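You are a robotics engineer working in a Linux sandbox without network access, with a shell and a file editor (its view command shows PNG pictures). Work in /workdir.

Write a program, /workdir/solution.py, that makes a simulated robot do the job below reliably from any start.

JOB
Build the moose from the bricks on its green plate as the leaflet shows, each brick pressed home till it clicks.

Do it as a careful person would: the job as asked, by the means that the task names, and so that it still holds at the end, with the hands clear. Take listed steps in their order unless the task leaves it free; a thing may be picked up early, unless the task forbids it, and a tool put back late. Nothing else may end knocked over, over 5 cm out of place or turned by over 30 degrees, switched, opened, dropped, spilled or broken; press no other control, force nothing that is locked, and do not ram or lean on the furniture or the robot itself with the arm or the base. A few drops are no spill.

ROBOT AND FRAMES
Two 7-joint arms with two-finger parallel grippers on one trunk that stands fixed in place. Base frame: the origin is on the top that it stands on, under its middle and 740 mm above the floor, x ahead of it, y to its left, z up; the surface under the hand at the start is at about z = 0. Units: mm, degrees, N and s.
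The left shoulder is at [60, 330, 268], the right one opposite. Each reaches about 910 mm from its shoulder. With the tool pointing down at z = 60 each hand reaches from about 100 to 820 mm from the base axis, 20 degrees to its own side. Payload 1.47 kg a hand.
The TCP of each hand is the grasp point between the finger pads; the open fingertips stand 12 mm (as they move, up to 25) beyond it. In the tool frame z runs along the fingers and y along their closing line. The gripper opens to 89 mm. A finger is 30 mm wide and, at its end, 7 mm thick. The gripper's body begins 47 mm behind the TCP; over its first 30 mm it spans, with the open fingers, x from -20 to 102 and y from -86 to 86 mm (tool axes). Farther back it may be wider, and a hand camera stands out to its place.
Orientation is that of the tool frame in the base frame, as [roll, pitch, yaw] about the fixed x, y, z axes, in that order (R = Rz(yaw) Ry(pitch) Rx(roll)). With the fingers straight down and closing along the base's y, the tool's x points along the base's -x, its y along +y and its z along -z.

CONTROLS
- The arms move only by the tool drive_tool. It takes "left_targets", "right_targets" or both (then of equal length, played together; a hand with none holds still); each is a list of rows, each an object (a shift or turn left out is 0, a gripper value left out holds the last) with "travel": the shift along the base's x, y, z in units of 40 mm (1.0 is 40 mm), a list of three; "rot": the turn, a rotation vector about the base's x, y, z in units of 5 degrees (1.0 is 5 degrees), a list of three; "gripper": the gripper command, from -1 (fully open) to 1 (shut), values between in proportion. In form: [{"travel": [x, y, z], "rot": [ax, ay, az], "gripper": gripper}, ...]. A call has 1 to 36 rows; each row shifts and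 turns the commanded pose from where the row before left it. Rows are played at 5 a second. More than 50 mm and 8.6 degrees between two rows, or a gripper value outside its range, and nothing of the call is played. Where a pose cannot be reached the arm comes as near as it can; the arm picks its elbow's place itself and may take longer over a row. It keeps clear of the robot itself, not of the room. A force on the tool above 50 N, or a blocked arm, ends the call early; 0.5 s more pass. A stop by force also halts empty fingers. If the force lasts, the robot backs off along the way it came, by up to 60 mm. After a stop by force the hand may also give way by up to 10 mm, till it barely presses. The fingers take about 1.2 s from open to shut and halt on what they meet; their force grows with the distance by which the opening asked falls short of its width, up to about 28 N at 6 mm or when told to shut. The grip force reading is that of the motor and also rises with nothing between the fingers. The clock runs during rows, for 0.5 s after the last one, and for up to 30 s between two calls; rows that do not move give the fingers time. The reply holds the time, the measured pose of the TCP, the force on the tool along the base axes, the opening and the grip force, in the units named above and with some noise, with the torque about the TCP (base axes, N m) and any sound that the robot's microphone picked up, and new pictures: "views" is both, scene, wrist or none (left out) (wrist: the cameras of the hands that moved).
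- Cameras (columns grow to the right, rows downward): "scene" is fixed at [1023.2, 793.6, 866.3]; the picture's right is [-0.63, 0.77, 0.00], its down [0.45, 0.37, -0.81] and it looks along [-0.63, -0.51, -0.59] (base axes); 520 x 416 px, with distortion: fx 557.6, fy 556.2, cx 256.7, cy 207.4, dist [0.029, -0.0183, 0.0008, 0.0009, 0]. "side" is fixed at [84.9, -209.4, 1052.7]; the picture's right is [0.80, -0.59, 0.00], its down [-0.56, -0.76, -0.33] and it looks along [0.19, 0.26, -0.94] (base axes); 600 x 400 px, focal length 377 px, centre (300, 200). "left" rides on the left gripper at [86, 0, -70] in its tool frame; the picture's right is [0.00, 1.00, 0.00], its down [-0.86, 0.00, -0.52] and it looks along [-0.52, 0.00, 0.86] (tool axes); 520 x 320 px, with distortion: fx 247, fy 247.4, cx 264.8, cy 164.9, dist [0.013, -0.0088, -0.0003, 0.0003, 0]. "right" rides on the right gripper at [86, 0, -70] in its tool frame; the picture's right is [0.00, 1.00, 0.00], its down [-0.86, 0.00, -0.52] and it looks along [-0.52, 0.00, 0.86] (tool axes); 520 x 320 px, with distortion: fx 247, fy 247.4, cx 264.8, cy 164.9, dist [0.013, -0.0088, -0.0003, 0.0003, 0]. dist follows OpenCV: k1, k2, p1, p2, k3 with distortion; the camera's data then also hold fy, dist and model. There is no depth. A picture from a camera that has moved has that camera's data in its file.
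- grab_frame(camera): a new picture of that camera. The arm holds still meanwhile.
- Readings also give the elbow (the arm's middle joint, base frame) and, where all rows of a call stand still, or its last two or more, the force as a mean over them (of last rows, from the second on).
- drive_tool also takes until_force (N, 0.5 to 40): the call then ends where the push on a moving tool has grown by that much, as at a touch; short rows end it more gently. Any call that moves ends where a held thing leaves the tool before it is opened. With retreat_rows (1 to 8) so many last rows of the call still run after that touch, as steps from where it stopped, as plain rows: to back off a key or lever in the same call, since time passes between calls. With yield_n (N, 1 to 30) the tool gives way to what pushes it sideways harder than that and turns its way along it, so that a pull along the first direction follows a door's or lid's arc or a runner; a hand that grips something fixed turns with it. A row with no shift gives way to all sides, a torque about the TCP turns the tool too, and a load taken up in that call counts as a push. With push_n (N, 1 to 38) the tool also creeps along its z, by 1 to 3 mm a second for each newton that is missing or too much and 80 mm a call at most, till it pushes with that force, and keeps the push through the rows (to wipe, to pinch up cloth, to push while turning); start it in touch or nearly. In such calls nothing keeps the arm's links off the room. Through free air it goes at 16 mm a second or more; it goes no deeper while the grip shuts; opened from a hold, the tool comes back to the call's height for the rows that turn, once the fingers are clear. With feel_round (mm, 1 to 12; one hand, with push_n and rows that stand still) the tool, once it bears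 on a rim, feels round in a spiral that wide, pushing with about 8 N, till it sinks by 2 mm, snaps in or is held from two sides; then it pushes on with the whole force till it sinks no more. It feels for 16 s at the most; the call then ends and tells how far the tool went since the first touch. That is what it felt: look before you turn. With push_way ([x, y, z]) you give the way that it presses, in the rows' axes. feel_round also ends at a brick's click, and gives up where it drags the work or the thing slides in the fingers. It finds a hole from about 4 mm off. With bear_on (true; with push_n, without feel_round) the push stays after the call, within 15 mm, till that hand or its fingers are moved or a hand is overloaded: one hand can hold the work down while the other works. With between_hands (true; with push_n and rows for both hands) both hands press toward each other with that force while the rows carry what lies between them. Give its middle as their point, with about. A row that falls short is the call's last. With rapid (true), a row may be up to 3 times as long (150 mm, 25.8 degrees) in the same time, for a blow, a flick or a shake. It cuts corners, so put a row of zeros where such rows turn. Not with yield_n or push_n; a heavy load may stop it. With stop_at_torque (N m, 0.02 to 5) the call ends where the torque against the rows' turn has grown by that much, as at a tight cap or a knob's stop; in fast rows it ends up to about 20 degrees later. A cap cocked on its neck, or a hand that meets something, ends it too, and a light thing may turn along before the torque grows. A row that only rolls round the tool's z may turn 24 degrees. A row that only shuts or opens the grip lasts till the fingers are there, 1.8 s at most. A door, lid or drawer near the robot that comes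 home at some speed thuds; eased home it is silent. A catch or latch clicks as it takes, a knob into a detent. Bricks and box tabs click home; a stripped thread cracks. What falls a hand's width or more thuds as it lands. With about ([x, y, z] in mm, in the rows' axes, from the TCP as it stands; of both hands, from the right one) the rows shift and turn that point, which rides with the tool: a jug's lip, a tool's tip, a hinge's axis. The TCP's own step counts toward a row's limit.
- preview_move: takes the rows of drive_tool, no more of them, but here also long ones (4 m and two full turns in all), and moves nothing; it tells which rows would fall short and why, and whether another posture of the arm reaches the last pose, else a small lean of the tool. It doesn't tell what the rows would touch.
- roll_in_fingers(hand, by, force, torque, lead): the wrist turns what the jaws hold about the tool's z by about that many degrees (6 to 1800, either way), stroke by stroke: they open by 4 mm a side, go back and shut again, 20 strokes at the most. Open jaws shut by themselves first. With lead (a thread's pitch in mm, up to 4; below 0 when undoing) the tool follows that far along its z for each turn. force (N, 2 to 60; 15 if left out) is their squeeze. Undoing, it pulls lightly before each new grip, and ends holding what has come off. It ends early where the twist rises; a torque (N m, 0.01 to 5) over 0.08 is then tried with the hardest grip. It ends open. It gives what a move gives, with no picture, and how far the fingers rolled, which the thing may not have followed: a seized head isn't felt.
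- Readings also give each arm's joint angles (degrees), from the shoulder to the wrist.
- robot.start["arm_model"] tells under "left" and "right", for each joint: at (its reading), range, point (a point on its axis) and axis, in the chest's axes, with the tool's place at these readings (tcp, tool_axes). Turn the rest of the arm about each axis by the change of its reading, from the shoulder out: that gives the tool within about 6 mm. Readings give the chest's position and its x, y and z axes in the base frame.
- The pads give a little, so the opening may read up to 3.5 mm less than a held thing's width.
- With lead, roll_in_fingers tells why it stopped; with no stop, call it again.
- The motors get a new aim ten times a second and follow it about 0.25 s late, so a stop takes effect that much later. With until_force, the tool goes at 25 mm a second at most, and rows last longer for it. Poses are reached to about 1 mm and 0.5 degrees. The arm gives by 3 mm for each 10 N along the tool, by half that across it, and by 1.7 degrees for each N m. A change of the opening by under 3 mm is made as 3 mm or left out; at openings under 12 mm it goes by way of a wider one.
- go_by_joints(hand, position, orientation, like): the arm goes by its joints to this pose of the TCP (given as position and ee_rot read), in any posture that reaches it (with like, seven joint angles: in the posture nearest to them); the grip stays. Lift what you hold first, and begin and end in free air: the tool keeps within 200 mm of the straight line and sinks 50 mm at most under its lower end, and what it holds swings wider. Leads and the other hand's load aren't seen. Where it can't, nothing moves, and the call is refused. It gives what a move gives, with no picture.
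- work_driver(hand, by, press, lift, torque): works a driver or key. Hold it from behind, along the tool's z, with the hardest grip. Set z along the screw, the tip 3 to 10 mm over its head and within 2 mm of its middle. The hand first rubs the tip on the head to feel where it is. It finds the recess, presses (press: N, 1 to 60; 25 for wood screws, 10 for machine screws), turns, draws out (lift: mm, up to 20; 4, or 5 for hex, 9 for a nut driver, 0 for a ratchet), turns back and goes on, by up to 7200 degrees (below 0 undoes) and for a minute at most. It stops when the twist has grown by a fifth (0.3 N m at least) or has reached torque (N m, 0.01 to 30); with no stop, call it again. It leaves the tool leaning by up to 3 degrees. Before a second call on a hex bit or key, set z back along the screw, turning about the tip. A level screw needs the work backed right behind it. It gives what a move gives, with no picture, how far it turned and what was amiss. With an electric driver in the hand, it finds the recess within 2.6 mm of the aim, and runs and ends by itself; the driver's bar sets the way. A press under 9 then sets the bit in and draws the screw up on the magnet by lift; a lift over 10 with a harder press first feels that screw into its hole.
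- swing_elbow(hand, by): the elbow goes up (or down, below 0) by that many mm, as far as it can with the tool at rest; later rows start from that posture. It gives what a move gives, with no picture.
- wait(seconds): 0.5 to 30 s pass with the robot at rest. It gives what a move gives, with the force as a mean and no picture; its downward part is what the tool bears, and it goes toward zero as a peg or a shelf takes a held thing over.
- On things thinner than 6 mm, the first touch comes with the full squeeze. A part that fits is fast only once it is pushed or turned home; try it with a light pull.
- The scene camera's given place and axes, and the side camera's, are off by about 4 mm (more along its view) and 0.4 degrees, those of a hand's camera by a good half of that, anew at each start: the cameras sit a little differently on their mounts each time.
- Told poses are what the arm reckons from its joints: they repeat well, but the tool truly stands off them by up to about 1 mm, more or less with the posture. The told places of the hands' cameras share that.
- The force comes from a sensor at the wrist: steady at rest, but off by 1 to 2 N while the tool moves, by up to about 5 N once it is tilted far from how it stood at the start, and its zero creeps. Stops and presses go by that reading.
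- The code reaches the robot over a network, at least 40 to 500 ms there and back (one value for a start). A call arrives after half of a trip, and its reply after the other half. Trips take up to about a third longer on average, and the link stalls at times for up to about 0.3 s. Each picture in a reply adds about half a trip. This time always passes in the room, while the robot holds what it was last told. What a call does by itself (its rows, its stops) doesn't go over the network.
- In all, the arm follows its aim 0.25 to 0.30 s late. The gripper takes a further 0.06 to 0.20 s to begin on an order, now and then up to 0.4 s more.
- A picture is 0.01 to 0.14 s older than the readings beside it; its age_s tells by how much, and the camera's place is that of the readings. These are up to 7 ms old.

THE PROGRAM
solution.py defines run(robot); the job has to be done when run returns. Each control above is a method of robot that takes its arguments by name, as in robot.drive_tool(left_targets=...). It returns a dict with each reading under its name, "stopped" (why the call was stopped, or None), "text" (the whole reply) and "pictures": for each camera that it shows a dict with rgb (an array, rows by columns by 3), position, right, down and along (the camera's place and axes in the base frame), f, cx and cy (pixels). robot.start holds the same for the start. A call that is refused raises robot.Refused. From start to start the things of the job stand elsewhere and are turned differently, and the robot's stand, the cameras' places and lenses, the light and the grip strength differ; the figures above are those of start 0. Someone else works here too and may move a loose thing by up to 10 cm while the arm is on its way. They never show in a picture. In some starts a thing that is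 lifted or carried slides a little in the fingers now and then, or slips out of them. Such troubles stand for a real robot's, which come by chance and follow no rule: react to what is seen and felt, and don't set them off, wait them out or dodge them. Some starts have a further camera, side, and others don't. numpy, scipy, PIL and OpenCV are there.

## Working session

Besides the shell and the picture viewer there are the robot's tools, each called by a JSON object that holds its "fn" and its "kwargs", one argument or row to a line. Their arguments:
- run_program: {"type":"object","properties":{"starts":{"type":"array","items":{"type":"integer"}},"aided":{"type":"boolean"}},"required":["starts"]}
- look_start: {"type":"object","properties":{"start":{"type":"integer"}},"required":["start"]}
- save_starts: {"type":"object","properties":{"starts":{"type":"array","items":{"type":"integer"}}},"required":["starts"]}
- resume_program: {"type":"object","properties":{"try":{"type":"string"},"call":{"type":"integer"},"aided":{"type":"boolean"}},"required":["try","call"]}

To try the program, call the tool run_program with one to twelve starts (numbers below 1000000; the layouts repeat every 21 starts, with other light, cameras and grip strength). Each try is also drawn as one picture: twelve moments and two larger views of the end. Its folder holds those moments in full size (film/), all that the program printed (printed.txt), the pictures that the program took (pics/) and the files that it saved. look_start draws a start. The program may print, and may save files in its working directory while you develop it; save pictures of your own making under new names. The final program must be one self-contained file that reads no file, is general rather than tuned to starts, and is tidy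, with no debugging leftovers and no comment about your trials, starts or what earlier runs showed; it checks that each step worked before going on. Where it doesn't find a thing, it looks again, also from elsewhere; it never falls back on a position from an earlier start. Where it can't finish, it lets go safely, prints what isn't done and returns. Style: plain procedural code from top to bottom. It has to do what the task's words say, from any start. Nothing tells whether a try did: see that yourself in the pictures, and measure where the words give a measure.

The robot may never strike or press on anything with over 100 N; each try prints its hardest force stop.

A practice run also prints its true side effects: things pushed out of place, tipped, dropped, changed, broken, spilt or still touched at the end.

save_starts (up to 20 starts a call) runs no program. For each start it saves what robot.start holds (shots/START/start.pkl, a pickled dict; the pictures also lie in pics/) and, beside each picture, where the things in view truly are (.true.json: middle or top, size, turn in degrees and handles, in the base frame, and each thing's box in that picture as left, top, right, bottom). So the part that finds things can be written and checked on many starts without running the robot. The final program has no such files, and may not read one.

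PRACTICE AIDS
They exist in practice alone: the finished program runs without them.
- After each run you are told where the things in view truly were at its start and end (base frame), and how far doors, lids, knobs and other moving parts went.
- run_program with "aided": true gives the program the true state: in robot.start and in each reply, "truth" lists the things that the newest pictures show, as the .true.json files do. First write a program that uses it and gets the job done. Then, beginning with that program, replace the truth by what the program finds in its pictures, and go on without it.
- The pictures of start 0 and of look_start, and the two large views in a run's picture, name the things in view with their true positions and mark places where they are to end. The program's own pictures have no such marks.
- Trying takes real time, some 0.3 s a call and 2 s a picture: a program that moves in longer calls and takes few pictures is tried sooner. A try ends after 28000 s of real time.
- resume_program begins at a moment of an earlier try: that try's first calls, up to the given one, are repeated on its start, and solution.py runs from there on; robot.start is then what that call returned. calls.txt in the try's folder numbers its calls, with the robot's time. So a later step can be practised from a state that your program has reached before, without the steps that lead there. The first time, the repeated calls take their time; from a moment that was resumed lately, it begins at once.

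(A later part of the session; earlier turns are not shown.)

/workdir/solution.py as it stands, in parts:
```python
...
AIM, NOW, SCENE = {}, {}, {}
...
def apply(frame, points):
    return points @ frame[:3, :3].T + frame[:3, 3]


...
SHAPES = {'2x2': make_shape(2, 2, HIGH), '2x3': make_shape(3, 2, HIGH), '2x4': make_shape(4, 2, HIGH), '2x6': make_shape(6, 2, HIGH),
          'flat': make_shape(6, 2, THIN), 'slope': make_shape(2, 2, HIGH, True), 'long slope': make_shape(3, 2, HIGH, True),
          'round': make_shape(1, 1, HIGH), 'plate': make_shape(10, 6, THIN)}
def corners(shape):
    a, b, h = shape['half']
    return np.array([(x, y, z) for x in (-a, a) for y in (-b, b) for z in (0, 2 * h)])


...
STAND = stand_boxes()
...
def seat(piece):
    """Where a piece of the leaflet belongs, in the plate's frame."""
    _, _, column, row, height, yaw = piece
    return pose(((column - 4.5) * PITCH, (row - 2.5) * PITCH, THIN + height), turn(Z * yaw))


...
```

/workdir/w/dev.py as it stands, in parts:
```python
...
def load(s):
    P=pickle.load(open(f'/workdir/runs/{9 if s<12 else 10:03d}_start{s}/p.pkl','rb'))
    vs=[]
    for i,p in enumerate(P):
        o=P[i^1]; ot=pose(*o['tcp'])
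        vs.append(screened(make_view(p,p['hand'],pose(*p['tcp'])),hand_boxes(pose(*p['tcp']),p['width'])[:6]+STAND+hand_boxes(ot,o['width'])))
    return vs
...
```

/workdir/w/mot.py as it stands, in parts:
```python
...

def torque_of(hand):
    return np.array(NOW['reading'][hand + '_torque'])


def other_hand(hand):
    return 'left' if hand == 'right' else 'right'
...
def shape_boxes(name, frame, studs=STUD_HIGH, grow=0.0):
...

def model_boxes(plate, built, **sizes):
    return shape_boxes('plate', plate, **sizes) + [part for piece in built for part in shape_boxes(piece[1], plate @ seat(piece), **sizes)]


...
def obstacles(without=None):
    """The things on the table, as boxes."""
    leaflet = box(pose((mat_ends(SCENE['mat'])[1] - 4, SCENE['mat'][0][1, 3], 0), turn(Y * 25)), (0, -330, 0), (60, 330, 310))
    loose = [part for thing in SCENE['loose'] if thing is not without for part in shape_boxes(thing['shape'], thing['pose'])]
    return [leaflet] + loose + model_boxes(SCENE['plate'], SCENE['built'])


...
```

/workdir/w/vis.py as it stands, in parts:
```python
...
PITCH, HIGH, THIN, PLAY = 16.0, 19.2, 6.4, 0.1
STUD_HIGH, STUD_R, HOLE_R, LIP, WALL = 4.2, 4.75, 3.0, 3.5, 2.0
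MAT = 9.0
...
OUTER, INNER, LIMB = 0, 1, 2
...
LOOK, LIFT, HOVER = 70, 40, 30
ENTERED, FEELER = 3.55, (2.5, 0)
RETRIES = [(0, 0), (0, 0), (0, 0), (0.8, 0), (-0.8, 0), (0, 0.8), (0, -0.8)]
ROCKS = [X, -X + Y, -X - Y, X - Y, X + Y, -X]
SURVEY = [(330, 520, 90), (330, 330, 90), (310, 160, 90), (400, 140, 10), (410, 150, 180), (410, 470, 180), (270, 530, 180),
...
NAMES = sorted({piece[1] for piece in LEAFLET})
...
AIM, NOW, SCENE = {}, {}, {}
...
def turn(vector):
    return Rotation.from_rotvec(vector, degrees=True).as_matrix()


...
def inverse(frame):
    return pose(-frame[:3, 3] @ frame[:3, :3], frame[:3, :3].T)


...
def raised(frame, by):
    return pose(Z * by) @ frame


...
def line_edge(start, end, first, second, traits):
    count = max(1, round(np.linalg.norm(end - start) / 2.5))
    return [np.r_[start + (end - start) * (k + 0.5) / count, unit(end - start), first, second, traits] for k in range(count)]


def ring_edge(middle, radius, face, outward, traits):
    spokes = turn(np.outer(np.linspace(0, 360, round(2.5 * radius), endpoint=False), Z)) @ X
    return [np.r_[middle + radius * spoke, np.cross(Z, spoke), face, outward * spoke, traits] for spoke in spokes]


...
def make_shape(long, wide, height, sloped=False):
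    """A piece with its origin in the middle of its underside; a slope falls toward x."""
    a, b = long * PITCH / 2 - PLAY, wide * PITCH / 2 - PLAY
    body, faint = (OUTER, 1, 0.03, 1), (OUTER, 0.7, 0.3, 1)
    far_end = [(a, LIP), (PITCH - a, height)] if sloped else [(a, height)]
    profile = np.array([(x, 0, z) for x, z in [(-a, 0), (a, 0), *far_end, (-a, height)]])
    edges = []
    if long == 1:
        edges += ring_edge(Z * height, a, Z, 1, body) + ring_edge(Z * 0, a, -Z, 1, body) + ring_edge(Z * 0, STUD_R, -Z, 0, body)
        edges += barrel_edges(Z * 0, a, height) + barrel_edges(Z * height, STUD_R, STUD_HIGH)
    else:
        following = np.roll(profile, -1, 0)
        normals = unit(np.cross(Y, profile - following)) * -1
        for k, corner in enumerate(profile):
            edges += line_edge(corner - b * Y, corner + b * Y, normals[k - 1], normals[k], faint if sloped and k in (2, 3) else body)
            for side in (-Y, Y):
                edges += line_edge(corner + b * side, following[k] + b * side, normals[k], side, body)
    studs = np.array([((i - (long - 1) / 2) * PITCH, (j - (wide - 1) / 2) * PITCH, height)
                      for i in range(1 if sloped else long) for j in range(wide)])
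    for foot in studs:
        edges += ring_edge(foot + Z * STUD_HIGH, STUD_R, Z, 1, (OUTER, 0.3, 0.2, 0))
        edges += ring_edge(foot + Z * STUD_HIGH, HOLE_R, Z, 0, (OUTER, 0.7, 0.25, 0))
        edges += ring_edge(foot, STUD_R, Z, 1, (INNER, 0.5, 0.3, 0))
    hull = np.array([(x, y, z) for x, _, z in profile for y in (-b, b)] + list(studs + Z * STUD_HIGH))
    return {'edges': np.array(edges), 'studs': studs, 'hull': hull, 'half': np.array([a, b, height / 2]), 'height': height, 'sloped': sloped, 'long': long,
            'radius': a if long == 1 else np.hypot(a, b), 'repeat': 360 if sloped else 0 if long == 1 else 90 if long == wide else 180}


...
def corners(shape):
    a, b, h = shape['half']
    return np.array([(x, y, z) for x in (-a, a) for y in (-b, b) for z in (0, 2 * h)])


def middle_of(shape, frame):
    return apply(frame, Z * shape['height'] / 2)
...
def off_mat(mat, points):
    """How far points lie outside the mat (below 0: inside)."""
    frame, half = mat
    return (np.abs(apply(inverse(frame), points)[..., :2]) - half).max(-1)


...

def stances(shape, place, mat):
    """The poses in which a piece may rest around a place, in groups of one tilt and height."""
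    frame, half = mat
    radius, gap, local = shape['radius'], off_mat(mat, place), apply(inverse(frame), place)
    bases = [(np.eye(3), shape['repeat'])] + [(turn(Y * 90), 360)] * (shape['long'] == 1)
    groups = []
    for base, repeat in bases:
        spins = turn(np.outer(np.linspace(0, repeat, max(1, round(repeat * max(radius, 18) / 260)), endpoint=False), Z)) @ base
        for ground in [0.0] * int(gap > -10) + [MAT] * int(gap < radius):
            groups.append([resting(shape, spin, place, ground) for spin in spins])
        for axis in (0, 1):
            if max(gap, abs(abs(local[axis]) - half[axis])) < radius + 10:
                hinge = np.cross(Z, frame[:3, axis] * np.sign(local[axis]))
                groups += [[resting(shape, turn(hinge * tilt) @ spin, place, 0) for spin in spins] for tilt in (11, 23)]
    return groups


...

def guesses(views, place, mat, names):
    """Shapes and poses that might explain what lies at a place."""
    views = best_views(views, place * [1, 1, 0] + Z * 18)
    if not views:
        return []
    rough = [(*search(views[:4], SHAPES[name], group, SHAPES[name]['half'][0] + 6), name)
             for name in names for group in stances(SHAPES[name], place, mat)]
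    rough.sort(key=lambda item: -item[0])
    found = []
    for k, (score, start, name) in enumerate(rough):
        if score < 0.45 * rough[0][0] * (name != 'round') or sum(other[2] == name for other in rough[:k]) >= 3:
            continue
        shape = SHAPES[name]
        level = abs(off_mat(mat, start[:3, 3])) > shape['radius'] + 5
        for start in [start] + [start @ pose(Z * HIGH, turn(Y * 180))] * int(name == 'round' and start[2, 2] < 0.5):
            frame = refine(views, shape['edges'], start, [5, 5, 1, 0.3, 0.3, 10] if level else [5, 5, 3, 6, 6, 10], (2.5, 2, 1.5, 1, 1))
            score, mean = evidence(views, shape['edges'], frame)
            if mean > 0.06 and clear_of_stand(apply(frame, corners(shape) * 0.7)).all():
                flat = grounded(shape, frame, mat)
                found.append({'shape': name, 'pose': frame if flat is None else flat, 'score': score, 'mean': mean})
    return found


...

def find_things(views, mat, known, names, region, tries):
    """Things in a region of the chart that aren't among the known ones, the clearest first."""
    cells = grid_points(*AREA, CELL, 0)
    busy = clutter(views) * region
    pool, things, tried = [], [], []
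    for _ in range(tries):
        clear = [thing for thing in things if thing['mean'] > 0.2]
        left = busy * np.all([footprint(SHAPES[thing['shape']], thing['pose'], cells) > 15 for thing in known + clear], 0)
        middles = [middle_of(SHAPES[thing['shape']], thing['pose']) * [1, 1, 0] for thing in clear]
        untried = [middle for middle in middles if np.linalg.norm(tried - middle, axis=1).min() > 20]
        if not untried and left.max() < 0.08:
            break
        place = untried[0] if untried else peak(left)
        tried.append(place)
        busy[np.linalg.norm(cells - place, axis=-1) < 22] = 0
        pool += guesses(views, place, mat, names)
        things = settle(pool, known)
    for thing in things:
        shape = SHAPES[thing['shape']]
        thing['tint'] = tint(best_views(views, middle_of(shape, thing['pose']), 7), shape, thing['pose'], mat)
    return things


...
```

View /workdir/w/a.png

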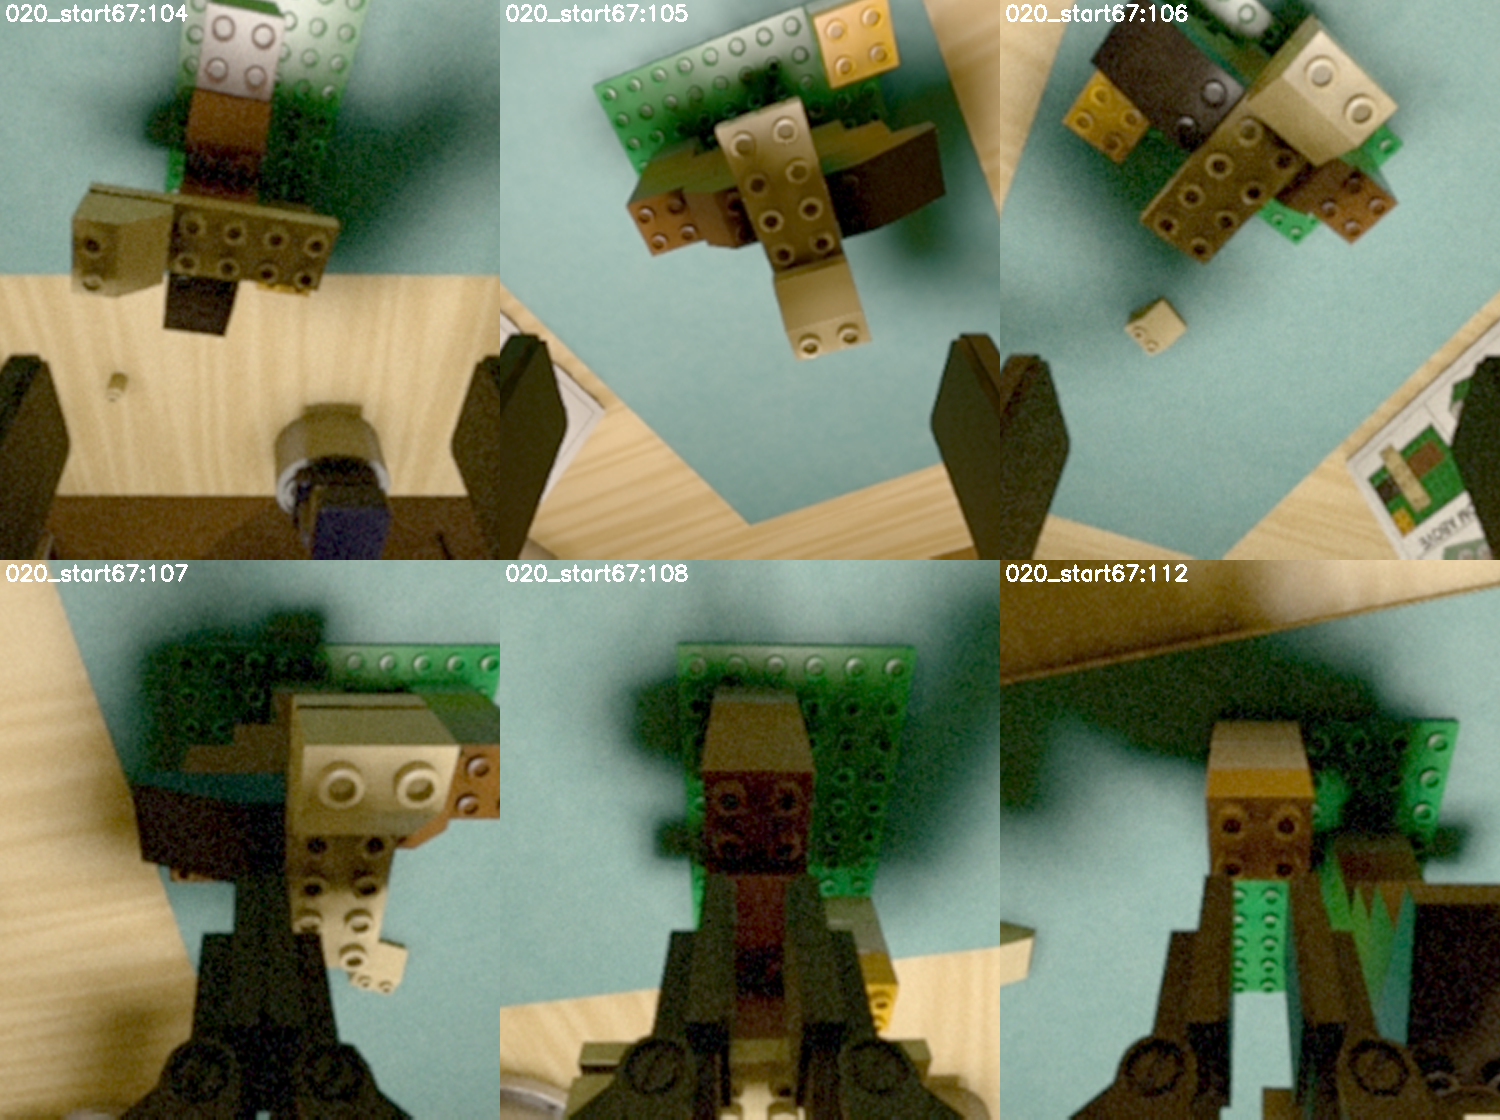

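```bash
cd /workdir/w && python3 - <<'EOF'
import json,glob,sys,numpy as np
sys.path.insert(0,'/workdir'); from solution import *
for s in range(21):
    f=glob.glob(f'/workdir/shots/{s}/**/*scene*.true.json',recursive=True)+glob.glob(f'/workdir/shots/{s}/**/*side*.true.json',recursive=True)
    T=[]
    for g in f:
        j=json.load(open(g)); T+= j if isinstance(j,list) else j.get('things',[])
    if s==0: print(sorted({t['name'] for t in T}))
    p=[t for t in T if 'base plate' in t['name']]
    m=[t for t in T if 'mat' in t['name']]
    print(s,[(t['centre'],t['yaw'],t.get('tilt')) for t in p[:1]],[(t['centre'],t['size'],t['yaw']) for t in m[:1]])
EOF
cd ../runs; grep -H -B4 -A3 "left the\|LOST" 0{17,18,20}_*/log.txt | grep -E "left the|LOST|loose" | cut -c1-230 | sed 's/log.txt//; s/stopped //g'
```

```text
['beige two-by-six building plate', 'black two-by-three sloped brick', 'brown two-by-four brick', 'brown two-by-six brick', 'brown two-by-three brick', 'brown two-by-two brick', 'brown two-by-two sloped brick', 'green base plate', 'grey two-by-two brick', 'white two-by-two brick', 'yellow two-by-two brick']
0 [([164.0, -139.0, 12.0], 114.0, 5)] []
1 [([298.0, -123.0, 14.0], 91.0, 0)] []
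2 [([302.0, 25.0, 14.0], 93.0, 0)] []
3 [([348.0, 127.0, 14.0], 91.0, 0)] []
4 [([318.0, 68.0, 14.0], 169.0, 0)] []
5 [([310.0, -84.0, 14.0], -178.0, 0)] []
6 [([347.0, -143.0, 14.0], 91.0, 0)] []
7 [([348.0, 27.0, 14.0], 91.0, 0)] []
8 [([348.0, -23.0, 14.0], 91.0, 0)] []
9 [([348.0, -73.0, 14.0], 91.0, 0)] []
10 [([298.0, -23.0, 14.0], 91.0, 0)] []
11 [([270.0, 21.0, 14.0], -69.0, 0)] []
12 [([348.0, -23.0, 14.0], 91.0, 0)] []
13 [([348.0, -73.0, 14.0], 91.0, 0)] []
14 [([348.0, 27.0, 14.0], 91.0, 0)] []
15 [([196.0, -115.0, 14.0], -173.0, 6)] []
16 [([298.0, -223.0, 14.0], 91.0, 0)] []
17 [([348.0, 127.0, 14.0], 91.0, 0)] []
18 [([325.0, -49.0, 14.0], 110.0, 0)] []
19 [([321.0, -92.0, 14.0], -135.0, 0)] []
20 [([299.0, 37.0, 14.0], -176.0, 0)] []
018_start45/-  loose 0 [] missing []
018_start45/:  left in row 19 (left hand): the held thing left the tool; the commanded pose is now the [18. 36.2 0.3 -0.1 -0.6 4.3]
018_start45/:  LOST [383. 116. 108.]
018_start45/-  loose 18 [('2x2', [415, 200, 9], 1.0, 0.49)] missing []
018_start46/:  left in row 6 (left hand): the held thing left the tool; the commanded pose is now the  [ 5.7 13.3 -2.1 -0.1 0.1 -1.8]
018_start46/:  LOST [312. 100. 124.]
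018_start46/-  loose 14 [('2x2', [333, 161, 9], 1.0, 0.45), ('flat', [184, -73, 8], 0.96, 0.11), ('flat', [151, 254, 0], 1.0, 0.06)] missing []
018_start46/:  right in row 4 (right hand): the held thing left the tool; the commanded pose is now the [ 0.3 -1. -0.2 -0.2 0.2 -0.1]
018_start47/:  left in row 8 (left hand): the held thing left the tool; the commanded pose is now the  [ 78.2 185. -99. 0.1 -0.1 44.7]
018_start47/:  LOST [406. 50. 130.]
018_start47/-  loose 3 [('slope', [411, 107, 9], 1.0, 0.42)] missing []
018_start62/:  right in row 10 (right hand): the held thing left the tool; the commanded pose is now th [ 28.7 -39.2 -6.4 -0. 0. 5.3]
018_start62/:  LOST [381. -14. 197.]
018_start62/-  loose 5 [('long slope', [425, -75, 9], 1.0, 0.37)] missing []
020_start55/:  left in row 10 (left hand): the held thing left the tool; the commanded pose is now the [ 80.3 232.3 -63. 0.1 -0.3 79.5]
020_start55/:  LOST [448. 151. 121.]
020_start55/-  loose 8 [('slope', [450, 201, 9], 1.0, 0.34), ('2x6', [343, 333, 5], 0.89, 0.08)] missing []
020_start55/:  right in row 6 (right hand): the held thing left the tool; the commanded pose is now the [ 84.8 -191.5 -82.8 -0.4 -0.2 4.4]
020_start55/:  LOST [ 448. -208. 121.]
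020_start55/-  loose 5 [('long slope', [453, -281, 9], 1.0, 0.16)] missing []
020_start55/:   ['heard: thud', 'in row 12 (left hand): the held thing left the tool; the commanded pose is now the measured one']
020_start55/:  left in row 12 (left hand): the held thing left the tool; the commanded pose is now the [ 2. -28.3 77.5 -0.3 0.1 -14.9]
020_start55/:  LOST [347. 96. 151.]
020_start55/-  loose 0 [('round', [347, 73, 9], 1.0, 0.39), ('round', [414, -41, 17], -0.0, 0.11)] missing []
020_start60/:  right in row 5 (right hand): the held thing left the tool; the commanded pose is now the [ 14.3 -54. 14.2 -0.4 -0.1 -4. ]
020_start60/:  LOST [349. -82. 122.]
020_start60/-  loose 17 [('2x2', [355, -174, 9], 1.0, 0.47)] missing []
020_start61/:  right in row 4 (right hand): the held thing left the tool; the commanded pose is now the [ 55.4 -323.2 -65.5 0.1 -0.5 -129.6]
020_start61/:  LOST [ 408. -409. 119.]
020_start61/-  loose 7 [('2x4', [394, -455, 9], 1.0, 0.36), ('flat', [257, -517, 2], 1.0, 0.09)] missing []
020_start61/:  right in row 5 (right hand): the held thing left the tool; the commanded pose is now the [ 0.2 0.2 0.4 0.2 -0.2 0.1]
020_start61/:  LOST [ 352. -325. 99.]
020_start61/-  loose 3 [('slope', [353, -324, 9], 1.0, 0.42)] missing []grep: 017_*/log.txt: No such file or directory
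```

```bash
cd /workdir/runs && grep -B22 "^6 brown 2x6" 020_start58/log.txt | grep -vE "^  (seen|load)" | cut -c1-200; grep -A14 "^6 brown 2x6" 020_start58/log.txt | tail -6 | cut -c1-200; for r in 018_* 020_*; do echo -n "$r $(grep END $r/log.txt | cut -c5-40); "; done; python3 - <<'EOF'
import glob,re,collections
S=collections.defaultdict(list); N=collections.defaultdict(list)
for f in sorted(glob.glob('/workdir/runs/020_*/log.txt')):
    cur=None;n=0
    for l in open(f):
        m=re.match(r'(\d+) \w+ .* (left|right) ',l)
        if m:
            if cur is not None: N[cur].append(n)
            cur=int(m[1]);n=0
        if l.startswith('  push') and cur is not None:
            n+=1
            st=re.findall(r'(-?[\d.]+)/(-?\d+)(r?)(?:\([^)]*\))?( CLICK)?',l)
            for k,s in enumerate(st):
                if s[3]: S[cur].append(str(max(int(x[1]) for x in st[:k+1]))+s[2]); break
print()
for k in range(14): print(k,' '.join(S[k]),'| pushes',N[k])
EOF
```

```text
  push 3.4/10 3.4/20 3.3/24 at [-0.1 -0.1] drift [0. 0.1] [-4.3 -0.9]
  model [ 0.6 -0.1 0.5 0.1 -0.1 -0. ] 0.47  v52 err [0.9, 0.1, 0.8] 0.2
  bearing [-1. 0.3 3.4 0.1 -0.1 0. ] [-0. 0.2 -0. -0. -0. 0. ]
  push 3.1/13 3.1/20 2.7/25 at [0.9 0.4] drift [ 0.6 -0.1] [-0.3 -3.8]
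  model [ 2.3 -3. -1.2 0.2 0.2 1. ] 0.30  v53 err [2.2, -1.9, -0.9] 1.2
  push 4.4/15 4.4/23 4.2/28 4.2/32 at [0.2 0.5] drift [-0.1 0.4] [-2.6 -1.8]
  model [-1. 1.7 -0. 0.2 0.1 -0.8] 0.31  v54 err [1.2, -0.3, 0.3] 0.4
  push 0.2/4 0.4/12 0.4/19 0.2/28 0.2/31 0.2/30r 0.2/31r 0.2/34r 0.2/34r 0.2/34r 0.2/34 at [-0.3 -0.5] drift [-1. 0.] [-1.9 -2.3]
  model [ 0. 0.9 0.3 -0.1 -0. -0.5] 0.29  v55 err [0.2, 0.7, 0.6] -0.1
  push 0.4/5 0.4/12 0.4/18 0.2/27 0.2/31 0.2/31r 0.2/31r 0.2/34r -0.0/34r 0.0/34r 0.0/33 at [-0.3 -0.3] drift [-0.9 -0.3] [-3.1 0.9]
  model [ 0.8 -2.2 -1.1 0.2 0.2 1.2] 0.32  v56 err [2.0, -1.6, -0.8] 1.1
  push 4.5/14 4.5/23 4.5/28 4.4/31 at [0.3 0.7] drift [0. 0.3] [-1.1 -1.9]
  model [ 1.2 2. 0.3 0.2 0.1 -2.1] 0.30  v57 err [0.3, 0.4, 0.6] 1.0
  push 0.2/4 0.2/11 0.2/18 0.2/26 0.2/30 0.2/32r 0.2/33r 0.2/33r 0.0/33r 0.2/32r 0.0/33 at [ 0.2 -0.1] drift [-1.1 0.1] [-1.5 -1.5]
  model [-0.5 0.6 0.6 0.1 0.3 -0.5] 0.29  v60 err [0.8, 1.0, 0.9] -0.5
   piece 5 0.30 False
   piece 4 0.27 False
   piece 3 0.35 False
   piece 2 0.31 True
   piece 1 0.27 True
   piece 0 0.32 True
6 brown 2x6 [ 7. 149. 0.] right 0.3 t 501.1 1106
  push 3.2/9 0.5/12 CLICK at [-0.1 0.5] drift [-0.3 0.6] [-1.2 -1.5]
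  move 2x2 right [424 74 37 86 7 12 0] 0 [315. -22. 40.] 569.8
  seen [ 0.5 -0.2 1.1 -0.7 -0.3 1.8] 0.47 46 v65 err [-0.3, 0.6, 0.6] 0.9 False ['2x2 58', '2x2 46']
  loose 11 [('2x2', [132, 103, 6], 0.95, 0.31), ('round', [151, 203, 5], 0.19, 0.15)] missing []
  move 2x2 left [270 -65 39 47 5 11 0] 0 [326. -4. 40.] 616.3
  seen [-0. -1.1 -1.2 -1. -0.2 -0.4] 0.33 34 v69 err [-0.5, -0.2, -0.3] 0.1 True []
018_start10 built 19 joints 19 clock 806.4 real ; 018_start42 built 19 joints 19 clock 865.5 real ; 018_start43 built 19 joints 19 clock 1065.0 real; 018_start44 built 19 joints 16 clock 1074.3 real; 018_start45 built 19 joints 19 clock 932.0 real ; 018_start46 built 15 joints 15 clock 1906.6 real; 018_start47 built 19 joints 17 clock 1193.8 real; 018_start48 built 17 joints 17 clock 1277.2 real; 018_start49 built 19 joints 19 clock 787.7 real ; 018_start50 built 19 joints 19 clock 936.7 real ; 018_start53 built 1 joints 1 clock 1091.5 real 1; 018_start62 built 16 joints 15 clock 1053.9 real; 020_start51 built 19 joints 19 clock 1237.2 real; 020_start54 built 19 joints 19 clock 1117.2 real; 020_start55 built 19 joints 19 clock 1687.7 real; 020_start56 built 19 joints 19 clock 1029.5 real; 020_start57 built 2 joints 2 clock 1725.4 real 2; 020_start58 built 19 joints 19 clock 1612.9 real; 020_start59 built 19 joints 19 clock 990.1 real ; 020_start60 built 11 joints 6 clock 1410.0 real ; 020_start61 built 19 joints 19 clock 1002.2 real; 020_start67 built 15 joints 14 clock 1998.8 real; 020_start74 built 19 joints 19 clock 1584.0 real; 020_start83 built 19 joints 19 clock 1193.1 real; 
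0 14 8 13 9 16 13 14 13 10 4 16 18 18 11 | pushes [1, 1, 2, 1, 1, 1, 1, 1, 0, 3, 1, 0, 0, 0, 1, 0, 3]
1 8 11 8 10 28r 12 12 10 14 10 11 10 | pushes [1, 1, 1, 1, 1, 1, 1, 0, 0, 1, 1, 1, 1, 1]
2 12 13 14 11 12 13 11 20 11 19 14 | pushes [1, 1, 2, 1, 0, 6, 1, 1, 1, 2, 1, 1, 1]
3 11 10 8 10 10 11 15 12 11 11 10 | pushes [2, 1, 2, 2, 1, 1, 1, 1, 1, 1, 3]
4 10 10 12 12 10 19 16 12 10 10 10 | pushes [2, 0, 2, 1, 1, 1, 1, 1, 1, 1, 0, 1, 1]
5 17 13 17 20 14 12 9 13 12 10 | pushes [1, 1, 1, 1, 9, 1, 1, 1, 1, 1, 1]
6 30 26 27 22 19 12 23 17 27 24 19 21 | pushes [1, 1, 1, 1, 3, 0, 1, 1, 1, 1, 0, 0, 1, 2]
7 12 12 22 21 13 11 16 10 13 11 14 | pushes [1, 1, 2, 1, 1, 1, 1, 1, 1, 1, 1]
8 13 20 22 16 18 22 16 17 19 17 24 | pushes [1, 2, 1, 1, 1, 1, 1, 1, 1, 1, 3]
9 16 26 17 16 18 23 15 16 26 22 20 | pushes [0, 1, 1, 1, 1, 1, 1, 1, 1, 1, 1, 1]
10 10 12 11 16 17 11 9 16 16 9 12 | pushes [1, 1, 0, 1, 1, 2, 1, 1, 1, 1, 1, 1]
11 26 15 23 17 22 26 19 22 23 20 | pushes [1, 1, 1, 1, 1, 1, 0, 0, 0, 0, 0, 0, 0, 0, 1, 1, 1, 1]
12 11 11 23 10 11 10 10 15 16 13 | pushes [1, 1, 1, 1, 1, 1, 1, 1, 0, 0, 0, 1, 1]
13 10 12 15 13 21 23 14 16 14 15 | pushes [1, 1, 0, 1, 1, 1, 0, 1, 1, 1, 1, 1]
```

```bash
cd /workdir/w && cat > t30.py <<'EOF'
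import sys,pickle,cv2,numpy as np
ims=[]
for r,n in [(2,76),(2,77),(2,78),(13,90),(13,91),(13,92),(5,85),(5,86),(5,87),(2,80),(3,71),(5,97)]:
    d=pickle.load(open(f'/workdir/runs/017_start{r}/v/{n:03d}.pkl','rb')); p=d['pic']
    T=[t for t in d['truth'] if t['tilt']>40 or 25<t['centre'][2]<36 and t['foot_top_z'][0]>17]
    print(r,n,[(t['name'],t['centre'],t['tilt']) for t in T])
    im=p['rgb'][...,::-1]
    c=np.array([260,160])
    if T:
        q=np.array(T[0]['centre'])-p['position']; c=np.array([p['cx']+p['f']*q@p['right']/(q@p['along']),p['cy']+p['f']*q@p['down']/(q@p['along'])])
    im=cv2.getRectSubPix(np.ascontiguousarray(im),(74,74),tuple(map(float,c))); im=cv2.resize(((im/255)**.6*255).astype(np.uint8),None,fx=5,fy=5,interpolation=cv2.INTER_CUBIC)
    cv2.putText(im,f'{r}:{n}',(5,20),0,.7,(255,255,255),2); ims.append(im)
cv2.imwrite('a.png',np.vstack([np.hstack(ims[i:i+4]) for i in range(0,12,4)]))
EOF
python3 t30.py
```

```text
2 76 [('white two-by-two brick', [473.0, 92.0, 25.0], 90), ('white two-by-two brick', [313.0, -4.0, 31.0], 0)]
2 77 [('white two-by-two brick', [473.0, 92.0, 25.0], 90), ('white two-by-two brick', [313.0, -4.0, 31.0], 0)]
2 78 [('white two-by-two brick', [473.0, 92.0, 25.0], 90), ('white two-by-two brick', [313.0, -4.0, 31.0], 0)]
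13 90 [('grey two-by-two brick', [304.0, -293.0, 21.0], 180), ('white two-by-two brick', [453.0, 18.0, 25.0], 90), ('brown two-by-four brick', [366.0, -255.0, 21.0], 180)]
13 91 [('grey two-by-two brick', [304.0, -293.0, 21.0], 180), ('white two-by-two brick', [453.0, 18.0, 25.0], 90), ('brown two-by-four brick', [366.0, -255.0, 21.0], 180)]
13 92 [('grey two-by-two brick', [304.0, -293.0, 21.0], 180), ('white two-by-two brick', [453.0, 18.0, 25.0], 90), ('brown two-by-four brick', [366.0, -255.0, 21.0], 180)]
5 85 [('brown two-by-two sloped brick', [347.0, 230.0, 25.0], 90)]
5 86 [('brown two-by-two sloped brick', [347.0, 230.0, 25.0], 90)]
5 87 [('brown two-by-two sloped brick', [347.0, 230.0, 25.0], 90)]
2 80 [('white two-by-two brick', [473.0, 92.0, 25.0], 90), ('brown two-by-two brick', [399.0, -54.0, 21.0], 180), ('white two-by-two brick', [310.0, -3.0, 31.0], 0)]
3 71 [('white two-by-two brick', [353.0, 67.0, 31.0], 0), ('brown two-by-two sloped brick', [374.0, 233.0, 15.0], 140)]
5 97 [('brown two-by-two brick', [258.0, 236.0, 21.0], 180), ('white two-by-two brick', [249.0, -95.0, 31.0], 0), ('brown two-by-two sloped brick', [347.0, 230.0, 25.0], 90)]
```

View /workdir/w/a.png

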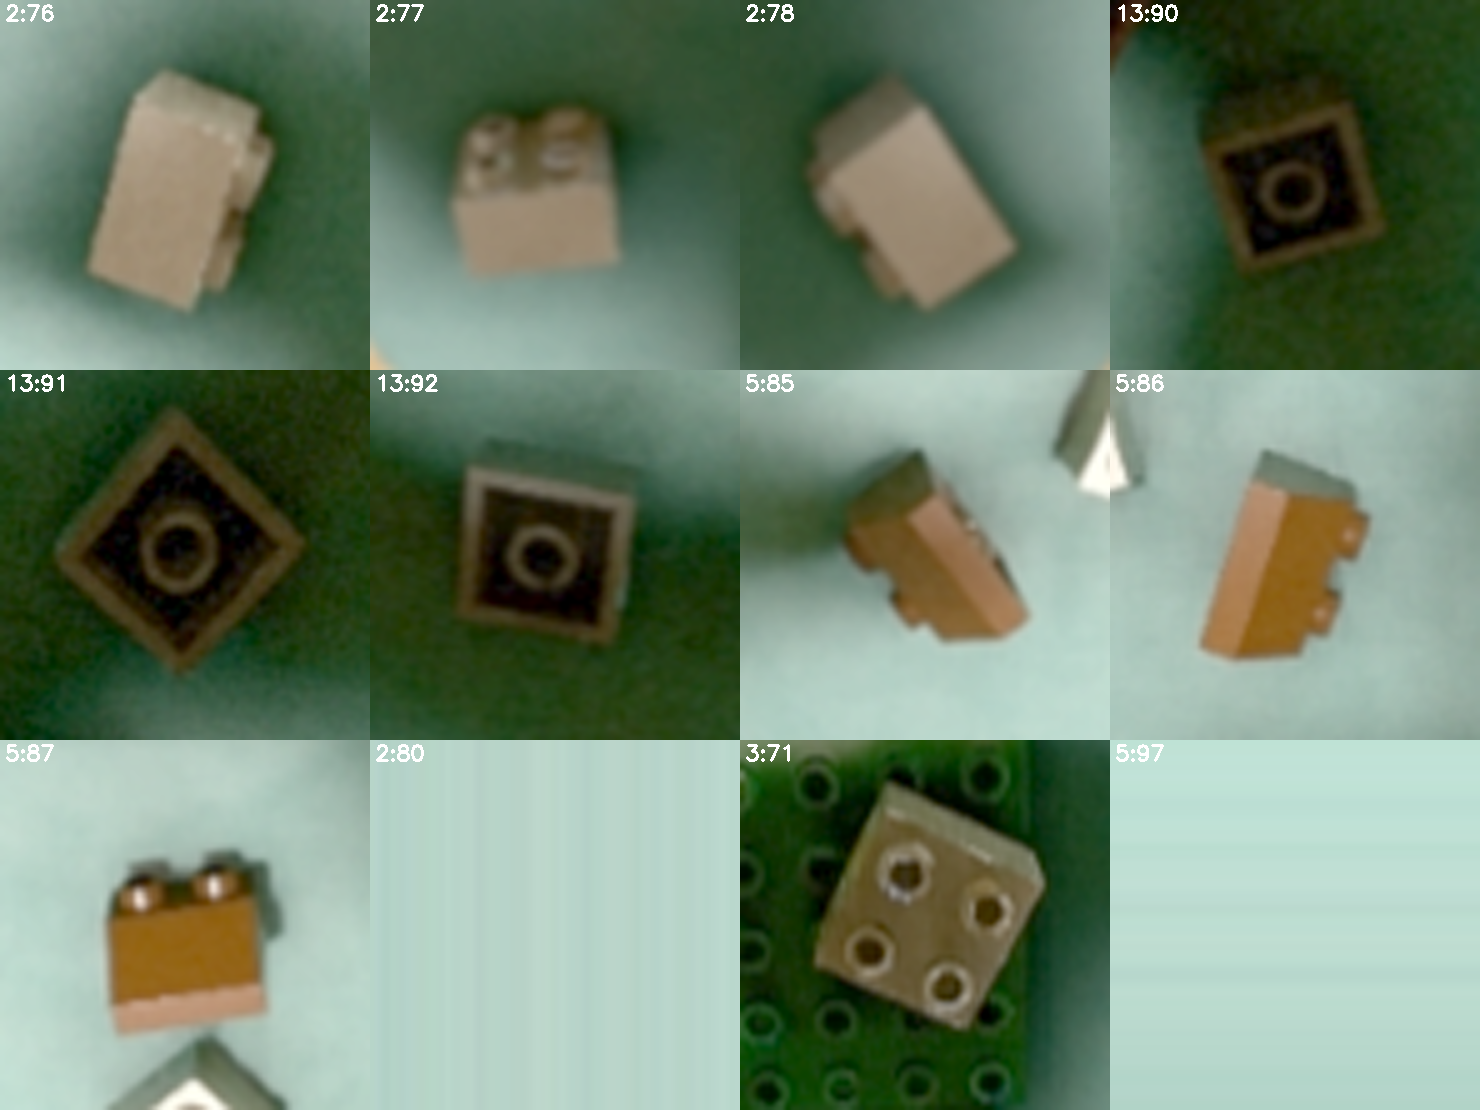

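```bash
cd /workdir/w && cat > mp.py <<'EOF'
# map of a checkpoint's SCENE
import sys,pickle,glob; sys.path.insert(0,'/workdir')
from solution import *
def mapof(S,extra=()):
    im=np.full((760,1100,3),255,np.uint8); px=lambda p:np.int32(np.c_[550-p[:,1],600-p[:,0]])
    f,h=S['mat']; cv2.fillConvexPoly(im,px(apply(f,np.array([(-1,-1,0),(1,-1,0),(1,1,0),(-1,1,0)])*np.r_[h,0])),(220,235,200))
    for b,hh in STAND: cv2.polylines(im,[cv2.convexHull(px(apply(b,np.array(list(product((-1,1),repeat=3)))*hh)))],True,(150,150,150))
    for name,fr,col in [('plate',S['plate'],(0,150,0))]+[(t['shape'],t['pose'],(0,0,200)) for t in S['loose']]+[(p[1],S['plate']@seat(p),(0,0,0)) for p in S['built']]+list(extra):
        cv2.polylines(im,[cv2.convexHull(px(apply(fr,corners(SHAPES[name]))))],True,col,2)
    return im
if __name__=='__main__':
    ims=[]
    for r in sys.argv[1:]:
        c=pickle.load(open(sorted(glob.glob(f'/workdir/runs/{r}/cp/*step*'))[0],'rb')); ims.append(cv2.resize(mapof(c['SCENE']),None,fx=.7,fy=.7,interpolation=cv2.INTER_AREA)); print(np.round(c['SCENE']['plate'],2),c['SCENE']['mat'])
    cv2.imwrite('a.png',np.hstack(ims))
EOF
python3 mp.py 020_start57 018_start42
```

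```text
[[   0.99   -0.11   -0.1   197.29]
 [   0.11    0.99    0.   -115.49]
 [   0.1    -0.01    0.99    8.78]
 [   0.      0.      0.      1.  ]] (array([[  1.        ,   0.        ,   0.        , 369.99993896],
       [  0.        ,   1.        ,   0.        , -70.00012207],
       [  0.        ,   0.        ,   1.        ,   0.        ],
       [  0.        ,   0.        ,   0.        ,   1.        ]]), array([168.99996948, 428.99993896]))
[[  -0.41   -0.91   -0.08  163.8 ]
 [   0.91   -0.41    0.   -139.4 ]
 [  -0.04   -0.08    1.      6.49]
 [   0.      0.      0.      1.  ]] (array([[  1.        ,   0.        ,   0.        , 365.99993896],
       [  0.        ,   1.        ,   0.        ,  43.99987793],
       [  0.        ,   0.        ,   1.        ,   0.        ],
       [  0.        ,   0.        ,   0.        ,   1.        ]]), array([168.99996948, 430.99993896]))
```

View /workdir/w/a.png

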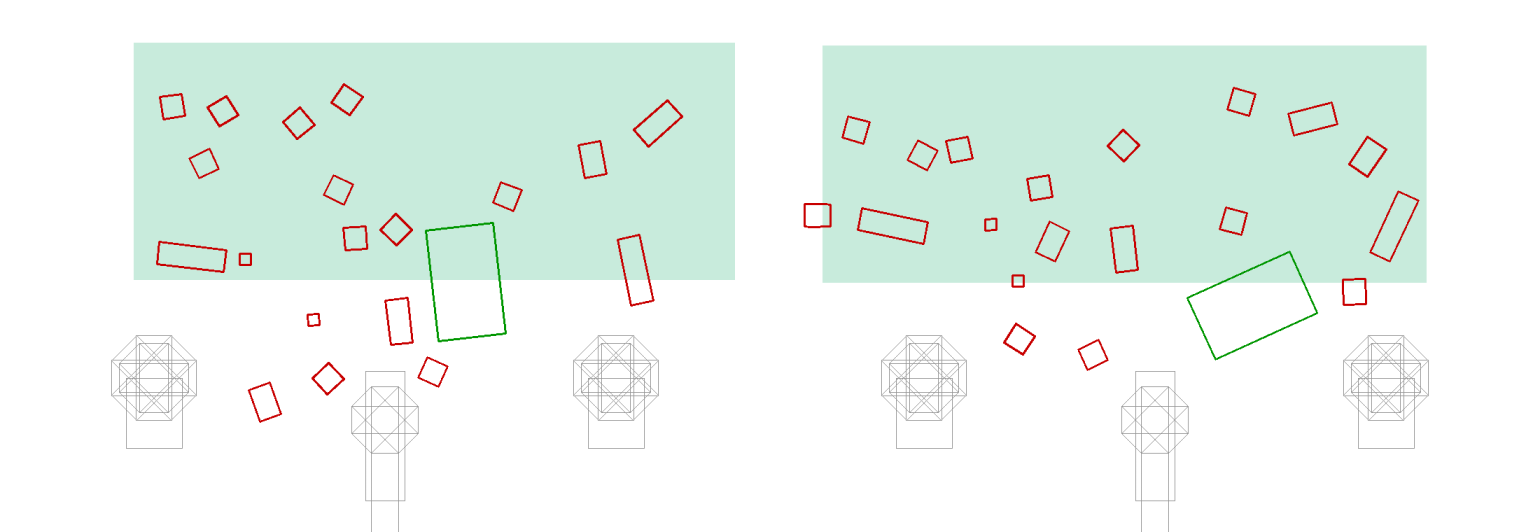

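```bash
cd /workdir/w && mkdir -p bak20 && cp vis.py mot.py main.py hook.py bak20/ && sed -n 314,321p vis.py && python3 - <<'EOF'
import re
def sub(f,a,b,n=1):
    s=open(f).read(); assert s.count(a)>=1,(f,a); assert n==0 or s.count(a)==n,(f,a,s.count(a)); open(f,'w').write(s.replace(a,b))
V,M,A='vis.py','mot.py','main.py'
sub(V,"STUD_HIGH, STUD_R, HOLE_R, LIP, WALL = 4.2, 4.75, 3.0, 3.5, 2.0","STUD_HIGH, STUD_R, HOLE_R, TUBE_R, LIP, WALL = 4.2, 4.75, 3.0, 6.5, 3.5, 3.1")
sub(V,"""ENTERED, FEELER = 3.55, (2.5, 0)
RETRIES = [(0, 0), (0, 0), (0, 0), (0.8, 0), (-0.8, 0), (0, 0.8), (0, -0.8)]
""","""ENTERED, FEELER = 3.55, (3, 0)
RETRIES = [(0, 0), (0, 0), (0, 0), (-0.7, 0), (0.7, 0), (0, 0.7), (0, -0.7)]
WIDER = [(-0.7, 0.7), (-0.7, -0.7), (0.7, 0.7), (0.7, -0.7), (0, 0), (-1.3, 0), (1.3, 0), (0, 1.3), (0, -1.3)]
""")
sub(V,"""    studs = np.array([((i - (long - 1) / 2)""","""    if wide == 2:
        rim = [np.array([x * (a - WALL), y * (b - WALL), 0]) for x, y in ((-1, -1), (1, -1), (1, 1), (-1, 1))]
        for start, end in zip(rim, rim[1:] + rim[:1]):
            edges += line_edge(start, end, -Z, -Z, body)
        for x in np.arange(1, long) - long / 2:
            edges += ring_edge(X * x * PITCH, TUBE_R, -Z, 0, (OUTER, 0.7, 0.2, 1))
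    studs = np.array([((i - (long - 1) / 2)""")
sub(V,'''def stances(shape, place, mat):
    """The poses in which a piece may rest around a place, in groups of one tilt and height."""
    frame, half = mat
    radius, gap, local = shape['radius'], off_mat(mat, place), apply(inverse(frame), place)
    bases = [(np.eye(3), shape['repeat'])] + [(turn(Y * 90), 360)] * (shape['long'] == 1)
    groups = []
    for base, repeat in bases:
        spins = turn(np.outer(np.linspace(0, repeat, max(1, round(repeat * max(radius, 18) / 260)), endpoint=False), Z)) @ base
        for ground in''','''def lies(shape, fallen):
    """For each face that a piece may rest on, its turns about the vertical."""
    bases = [(0 * X, shape['repeat'])] + [(180 * X, shape['repeat'])] * fallen
    if shape['long'] == 1:
        bases.append((90 * Y, 360))
    elif fallen and shape['sloped']:
        face = np.degrees(np.arctan2(HIGH + STUD_HIGH - LIP, 2 * shape['half'][0] - PITCH / 2 - STUD_R))
        bases += [(base, 360) for base in (90 * X, -90 * X, -90 * Y, (180 - face) * Y)]
    elif fallen:
        bases += [(90 * X, 360)] + [(90 * Y, 360)] * (2 < shape['long'] < 6)
    steps = max(shape['radius'], 18) / 260
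    return [turn(np.outer(np.linspace(0, repeat, max(1, round(repeat * steps)), endpoint=False), Z)) @ turn(base) for base, repeat in bases]


def stances(shape, place, mat, fallen):
    """The poses in which a piece may rest around a place, in groups of one tilt and height."""
    frame, half = mat
    radius, gap, local = shape['radius'], off_mat(mat, place), apply(inverse(frame), place)
    groups = []
    for spins in lies(shape, fallen):
        for ground in''')
sub(V,'''    a, b, h = shape['half']
    if shape['sloped']:
        spots = [(x, y, np.interp''','''    a, b, h = shape['half']
    if shape['long'] > 1 and frame[2, 2] < 0.8:
        return None
    if shape['sloped']:
        spots = [(x, y, np.interp''')
sub(V,'''def guesses(views, place, mat, names):
    """Shapes and poses that might explain what lies at a place."""''','''def guesses(views, place, mat, fallen=()):
    """Shapes and poses that might explain what lies at a place; fallen shapes may lie on any face."""''')
sub(V,"for name in names for group in stances(SHAPES[name], place, mat)]","for name in NAMES for group in stances(SHAPES[name], place, mat, name in fallen)]")
sub(V,"sum(other[2] == name for other in rough[:k]) >= 3:","sum(other[2] == name for other in rough[:k]) >= 3 + 3 * (name in fallen):")
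sub(V,"def find_things(views, mat, known, names, region, tries):","def find_things(views, mat, known, fallen, region, tries):")
sub(V,"pool += guesses(views, place, mat, names)","pool += guesses(views, place, mat, fallen)")
# ---- mot
sub(M,'''def torque_of(hand):
    return np.array(NOW['reading'][hand + '_torque'])


''','')
sub(M,'''def model_boxes(plate, built, **sizes):
    return shape_boxes('plate', plate, **sizes) + [part for piece in built for part in shape_boxes(piece[1], plate @ seat(piece), **sizes)]
''','''def model_parts(plate):
    """The shape and pose of the plate and of each piece on it; one that hasn't clicked yet stands a little higher."""
    return [('plate', plate)] + [(piece[1], plate @ raised(seat(piece), SCENE['proud'].get(piece, 0))) for piece in SCENE['built']]


def model_boxes(plate, **sizes):
    return [part for name, frame in model_parts(plate) for part in shape_boxes(name, frame, **sizes)]
''')
sub(M,"return [leaflet] + loose + model_boxes(SCENE['plate'], SCENE['built'])","return [leaflet] + loose + model_boxes(SCENE['plate'])")
EOF
grep -n "model_boxes\|model_edges\|fit_model\|'waiting'\|'fallen'" main.py hook.py | cut -c1-140
```

```text
def outline(view, edges, frame, boxes=()):
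    """The edge points that a view shows: places, pixels, normals, pixels per mm, weights and chance responses."""
    eye = camera(view)[:3, 3]
    shows, rim = facing(edges, apply(inverse(frame), eye))
    edges, rim = edges[shows], rim[shows]
    points = apply(frame, edges[:, :3])
    pixels, depth, seen = project(view, points)
main.py:42:def model_edges(built):
main.py:57:def fit_model(views, start, built, hiding=(), near=None):
main.py:59:    edges = model_edges(built)
main.py:64:        return model_boxes(frame, built, studs=0, grow=-0.5) + list(hiding)
main.py:113:    bricks = model_boxes(SCENE['plate'], SCENE['built'], grow=2)[1:]
main.py:129:    edges = model_edges(SCENE['built'])[::2]
main.py:130:    boxes = model_boxes(start, SCENE['built'], studs=0, grow=-0.5) + list(hiding)
main.py:146:    plate, mean = fit_model(views, SCENE['plate'], SCENE['built'], hiding, near)
main.py:147:    edges = model_edges(SCENE['built'])
main.py:148:    scores = [evidence(views, edges, frame, model_boxes(frame, SCENE['built'], studs=0, grow=-0.5) + list(hiding))[1]
main.py:153:        fits = [fit_model(views, frame, SCENE['built'], hiding, near) for frame in frames]
main.py:191:        boxes = model_boxes(SCENE['plate'], SCENE['built'], studs=0, grow=-0.5)
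main.py:196:            SCENE['fallen'].add(piece[1])
main.py:400:    return [grip for grip in grips if gaps(hand_boxes(raised(grip, 3), width), model_boxes(pose(), SCENE['built'])).min() > 0], 
main.py:446:    view = screened(view, model_boxes(SCENE['plate'], SCENE['built'], grow=2)[1:])
main.py:640:            SCENE['waiting'] = NOW['clicks'] == clicks and piece in ANTLERS and twin_of(piece) not in SCENE['built']
main.py:675:    joints = len(SCENE['built']) - SCENE['waiting']
main.py:712:        SCENE['fallen'].add(load['shape'])
hook.py:34:    MOUNT.update(c['MOUNT']); SCENE.update(c['SCENE']); NOW['more'] = c['more']; AIM.update(c.get('AIM', {})); NOW['joints'] = c.
```

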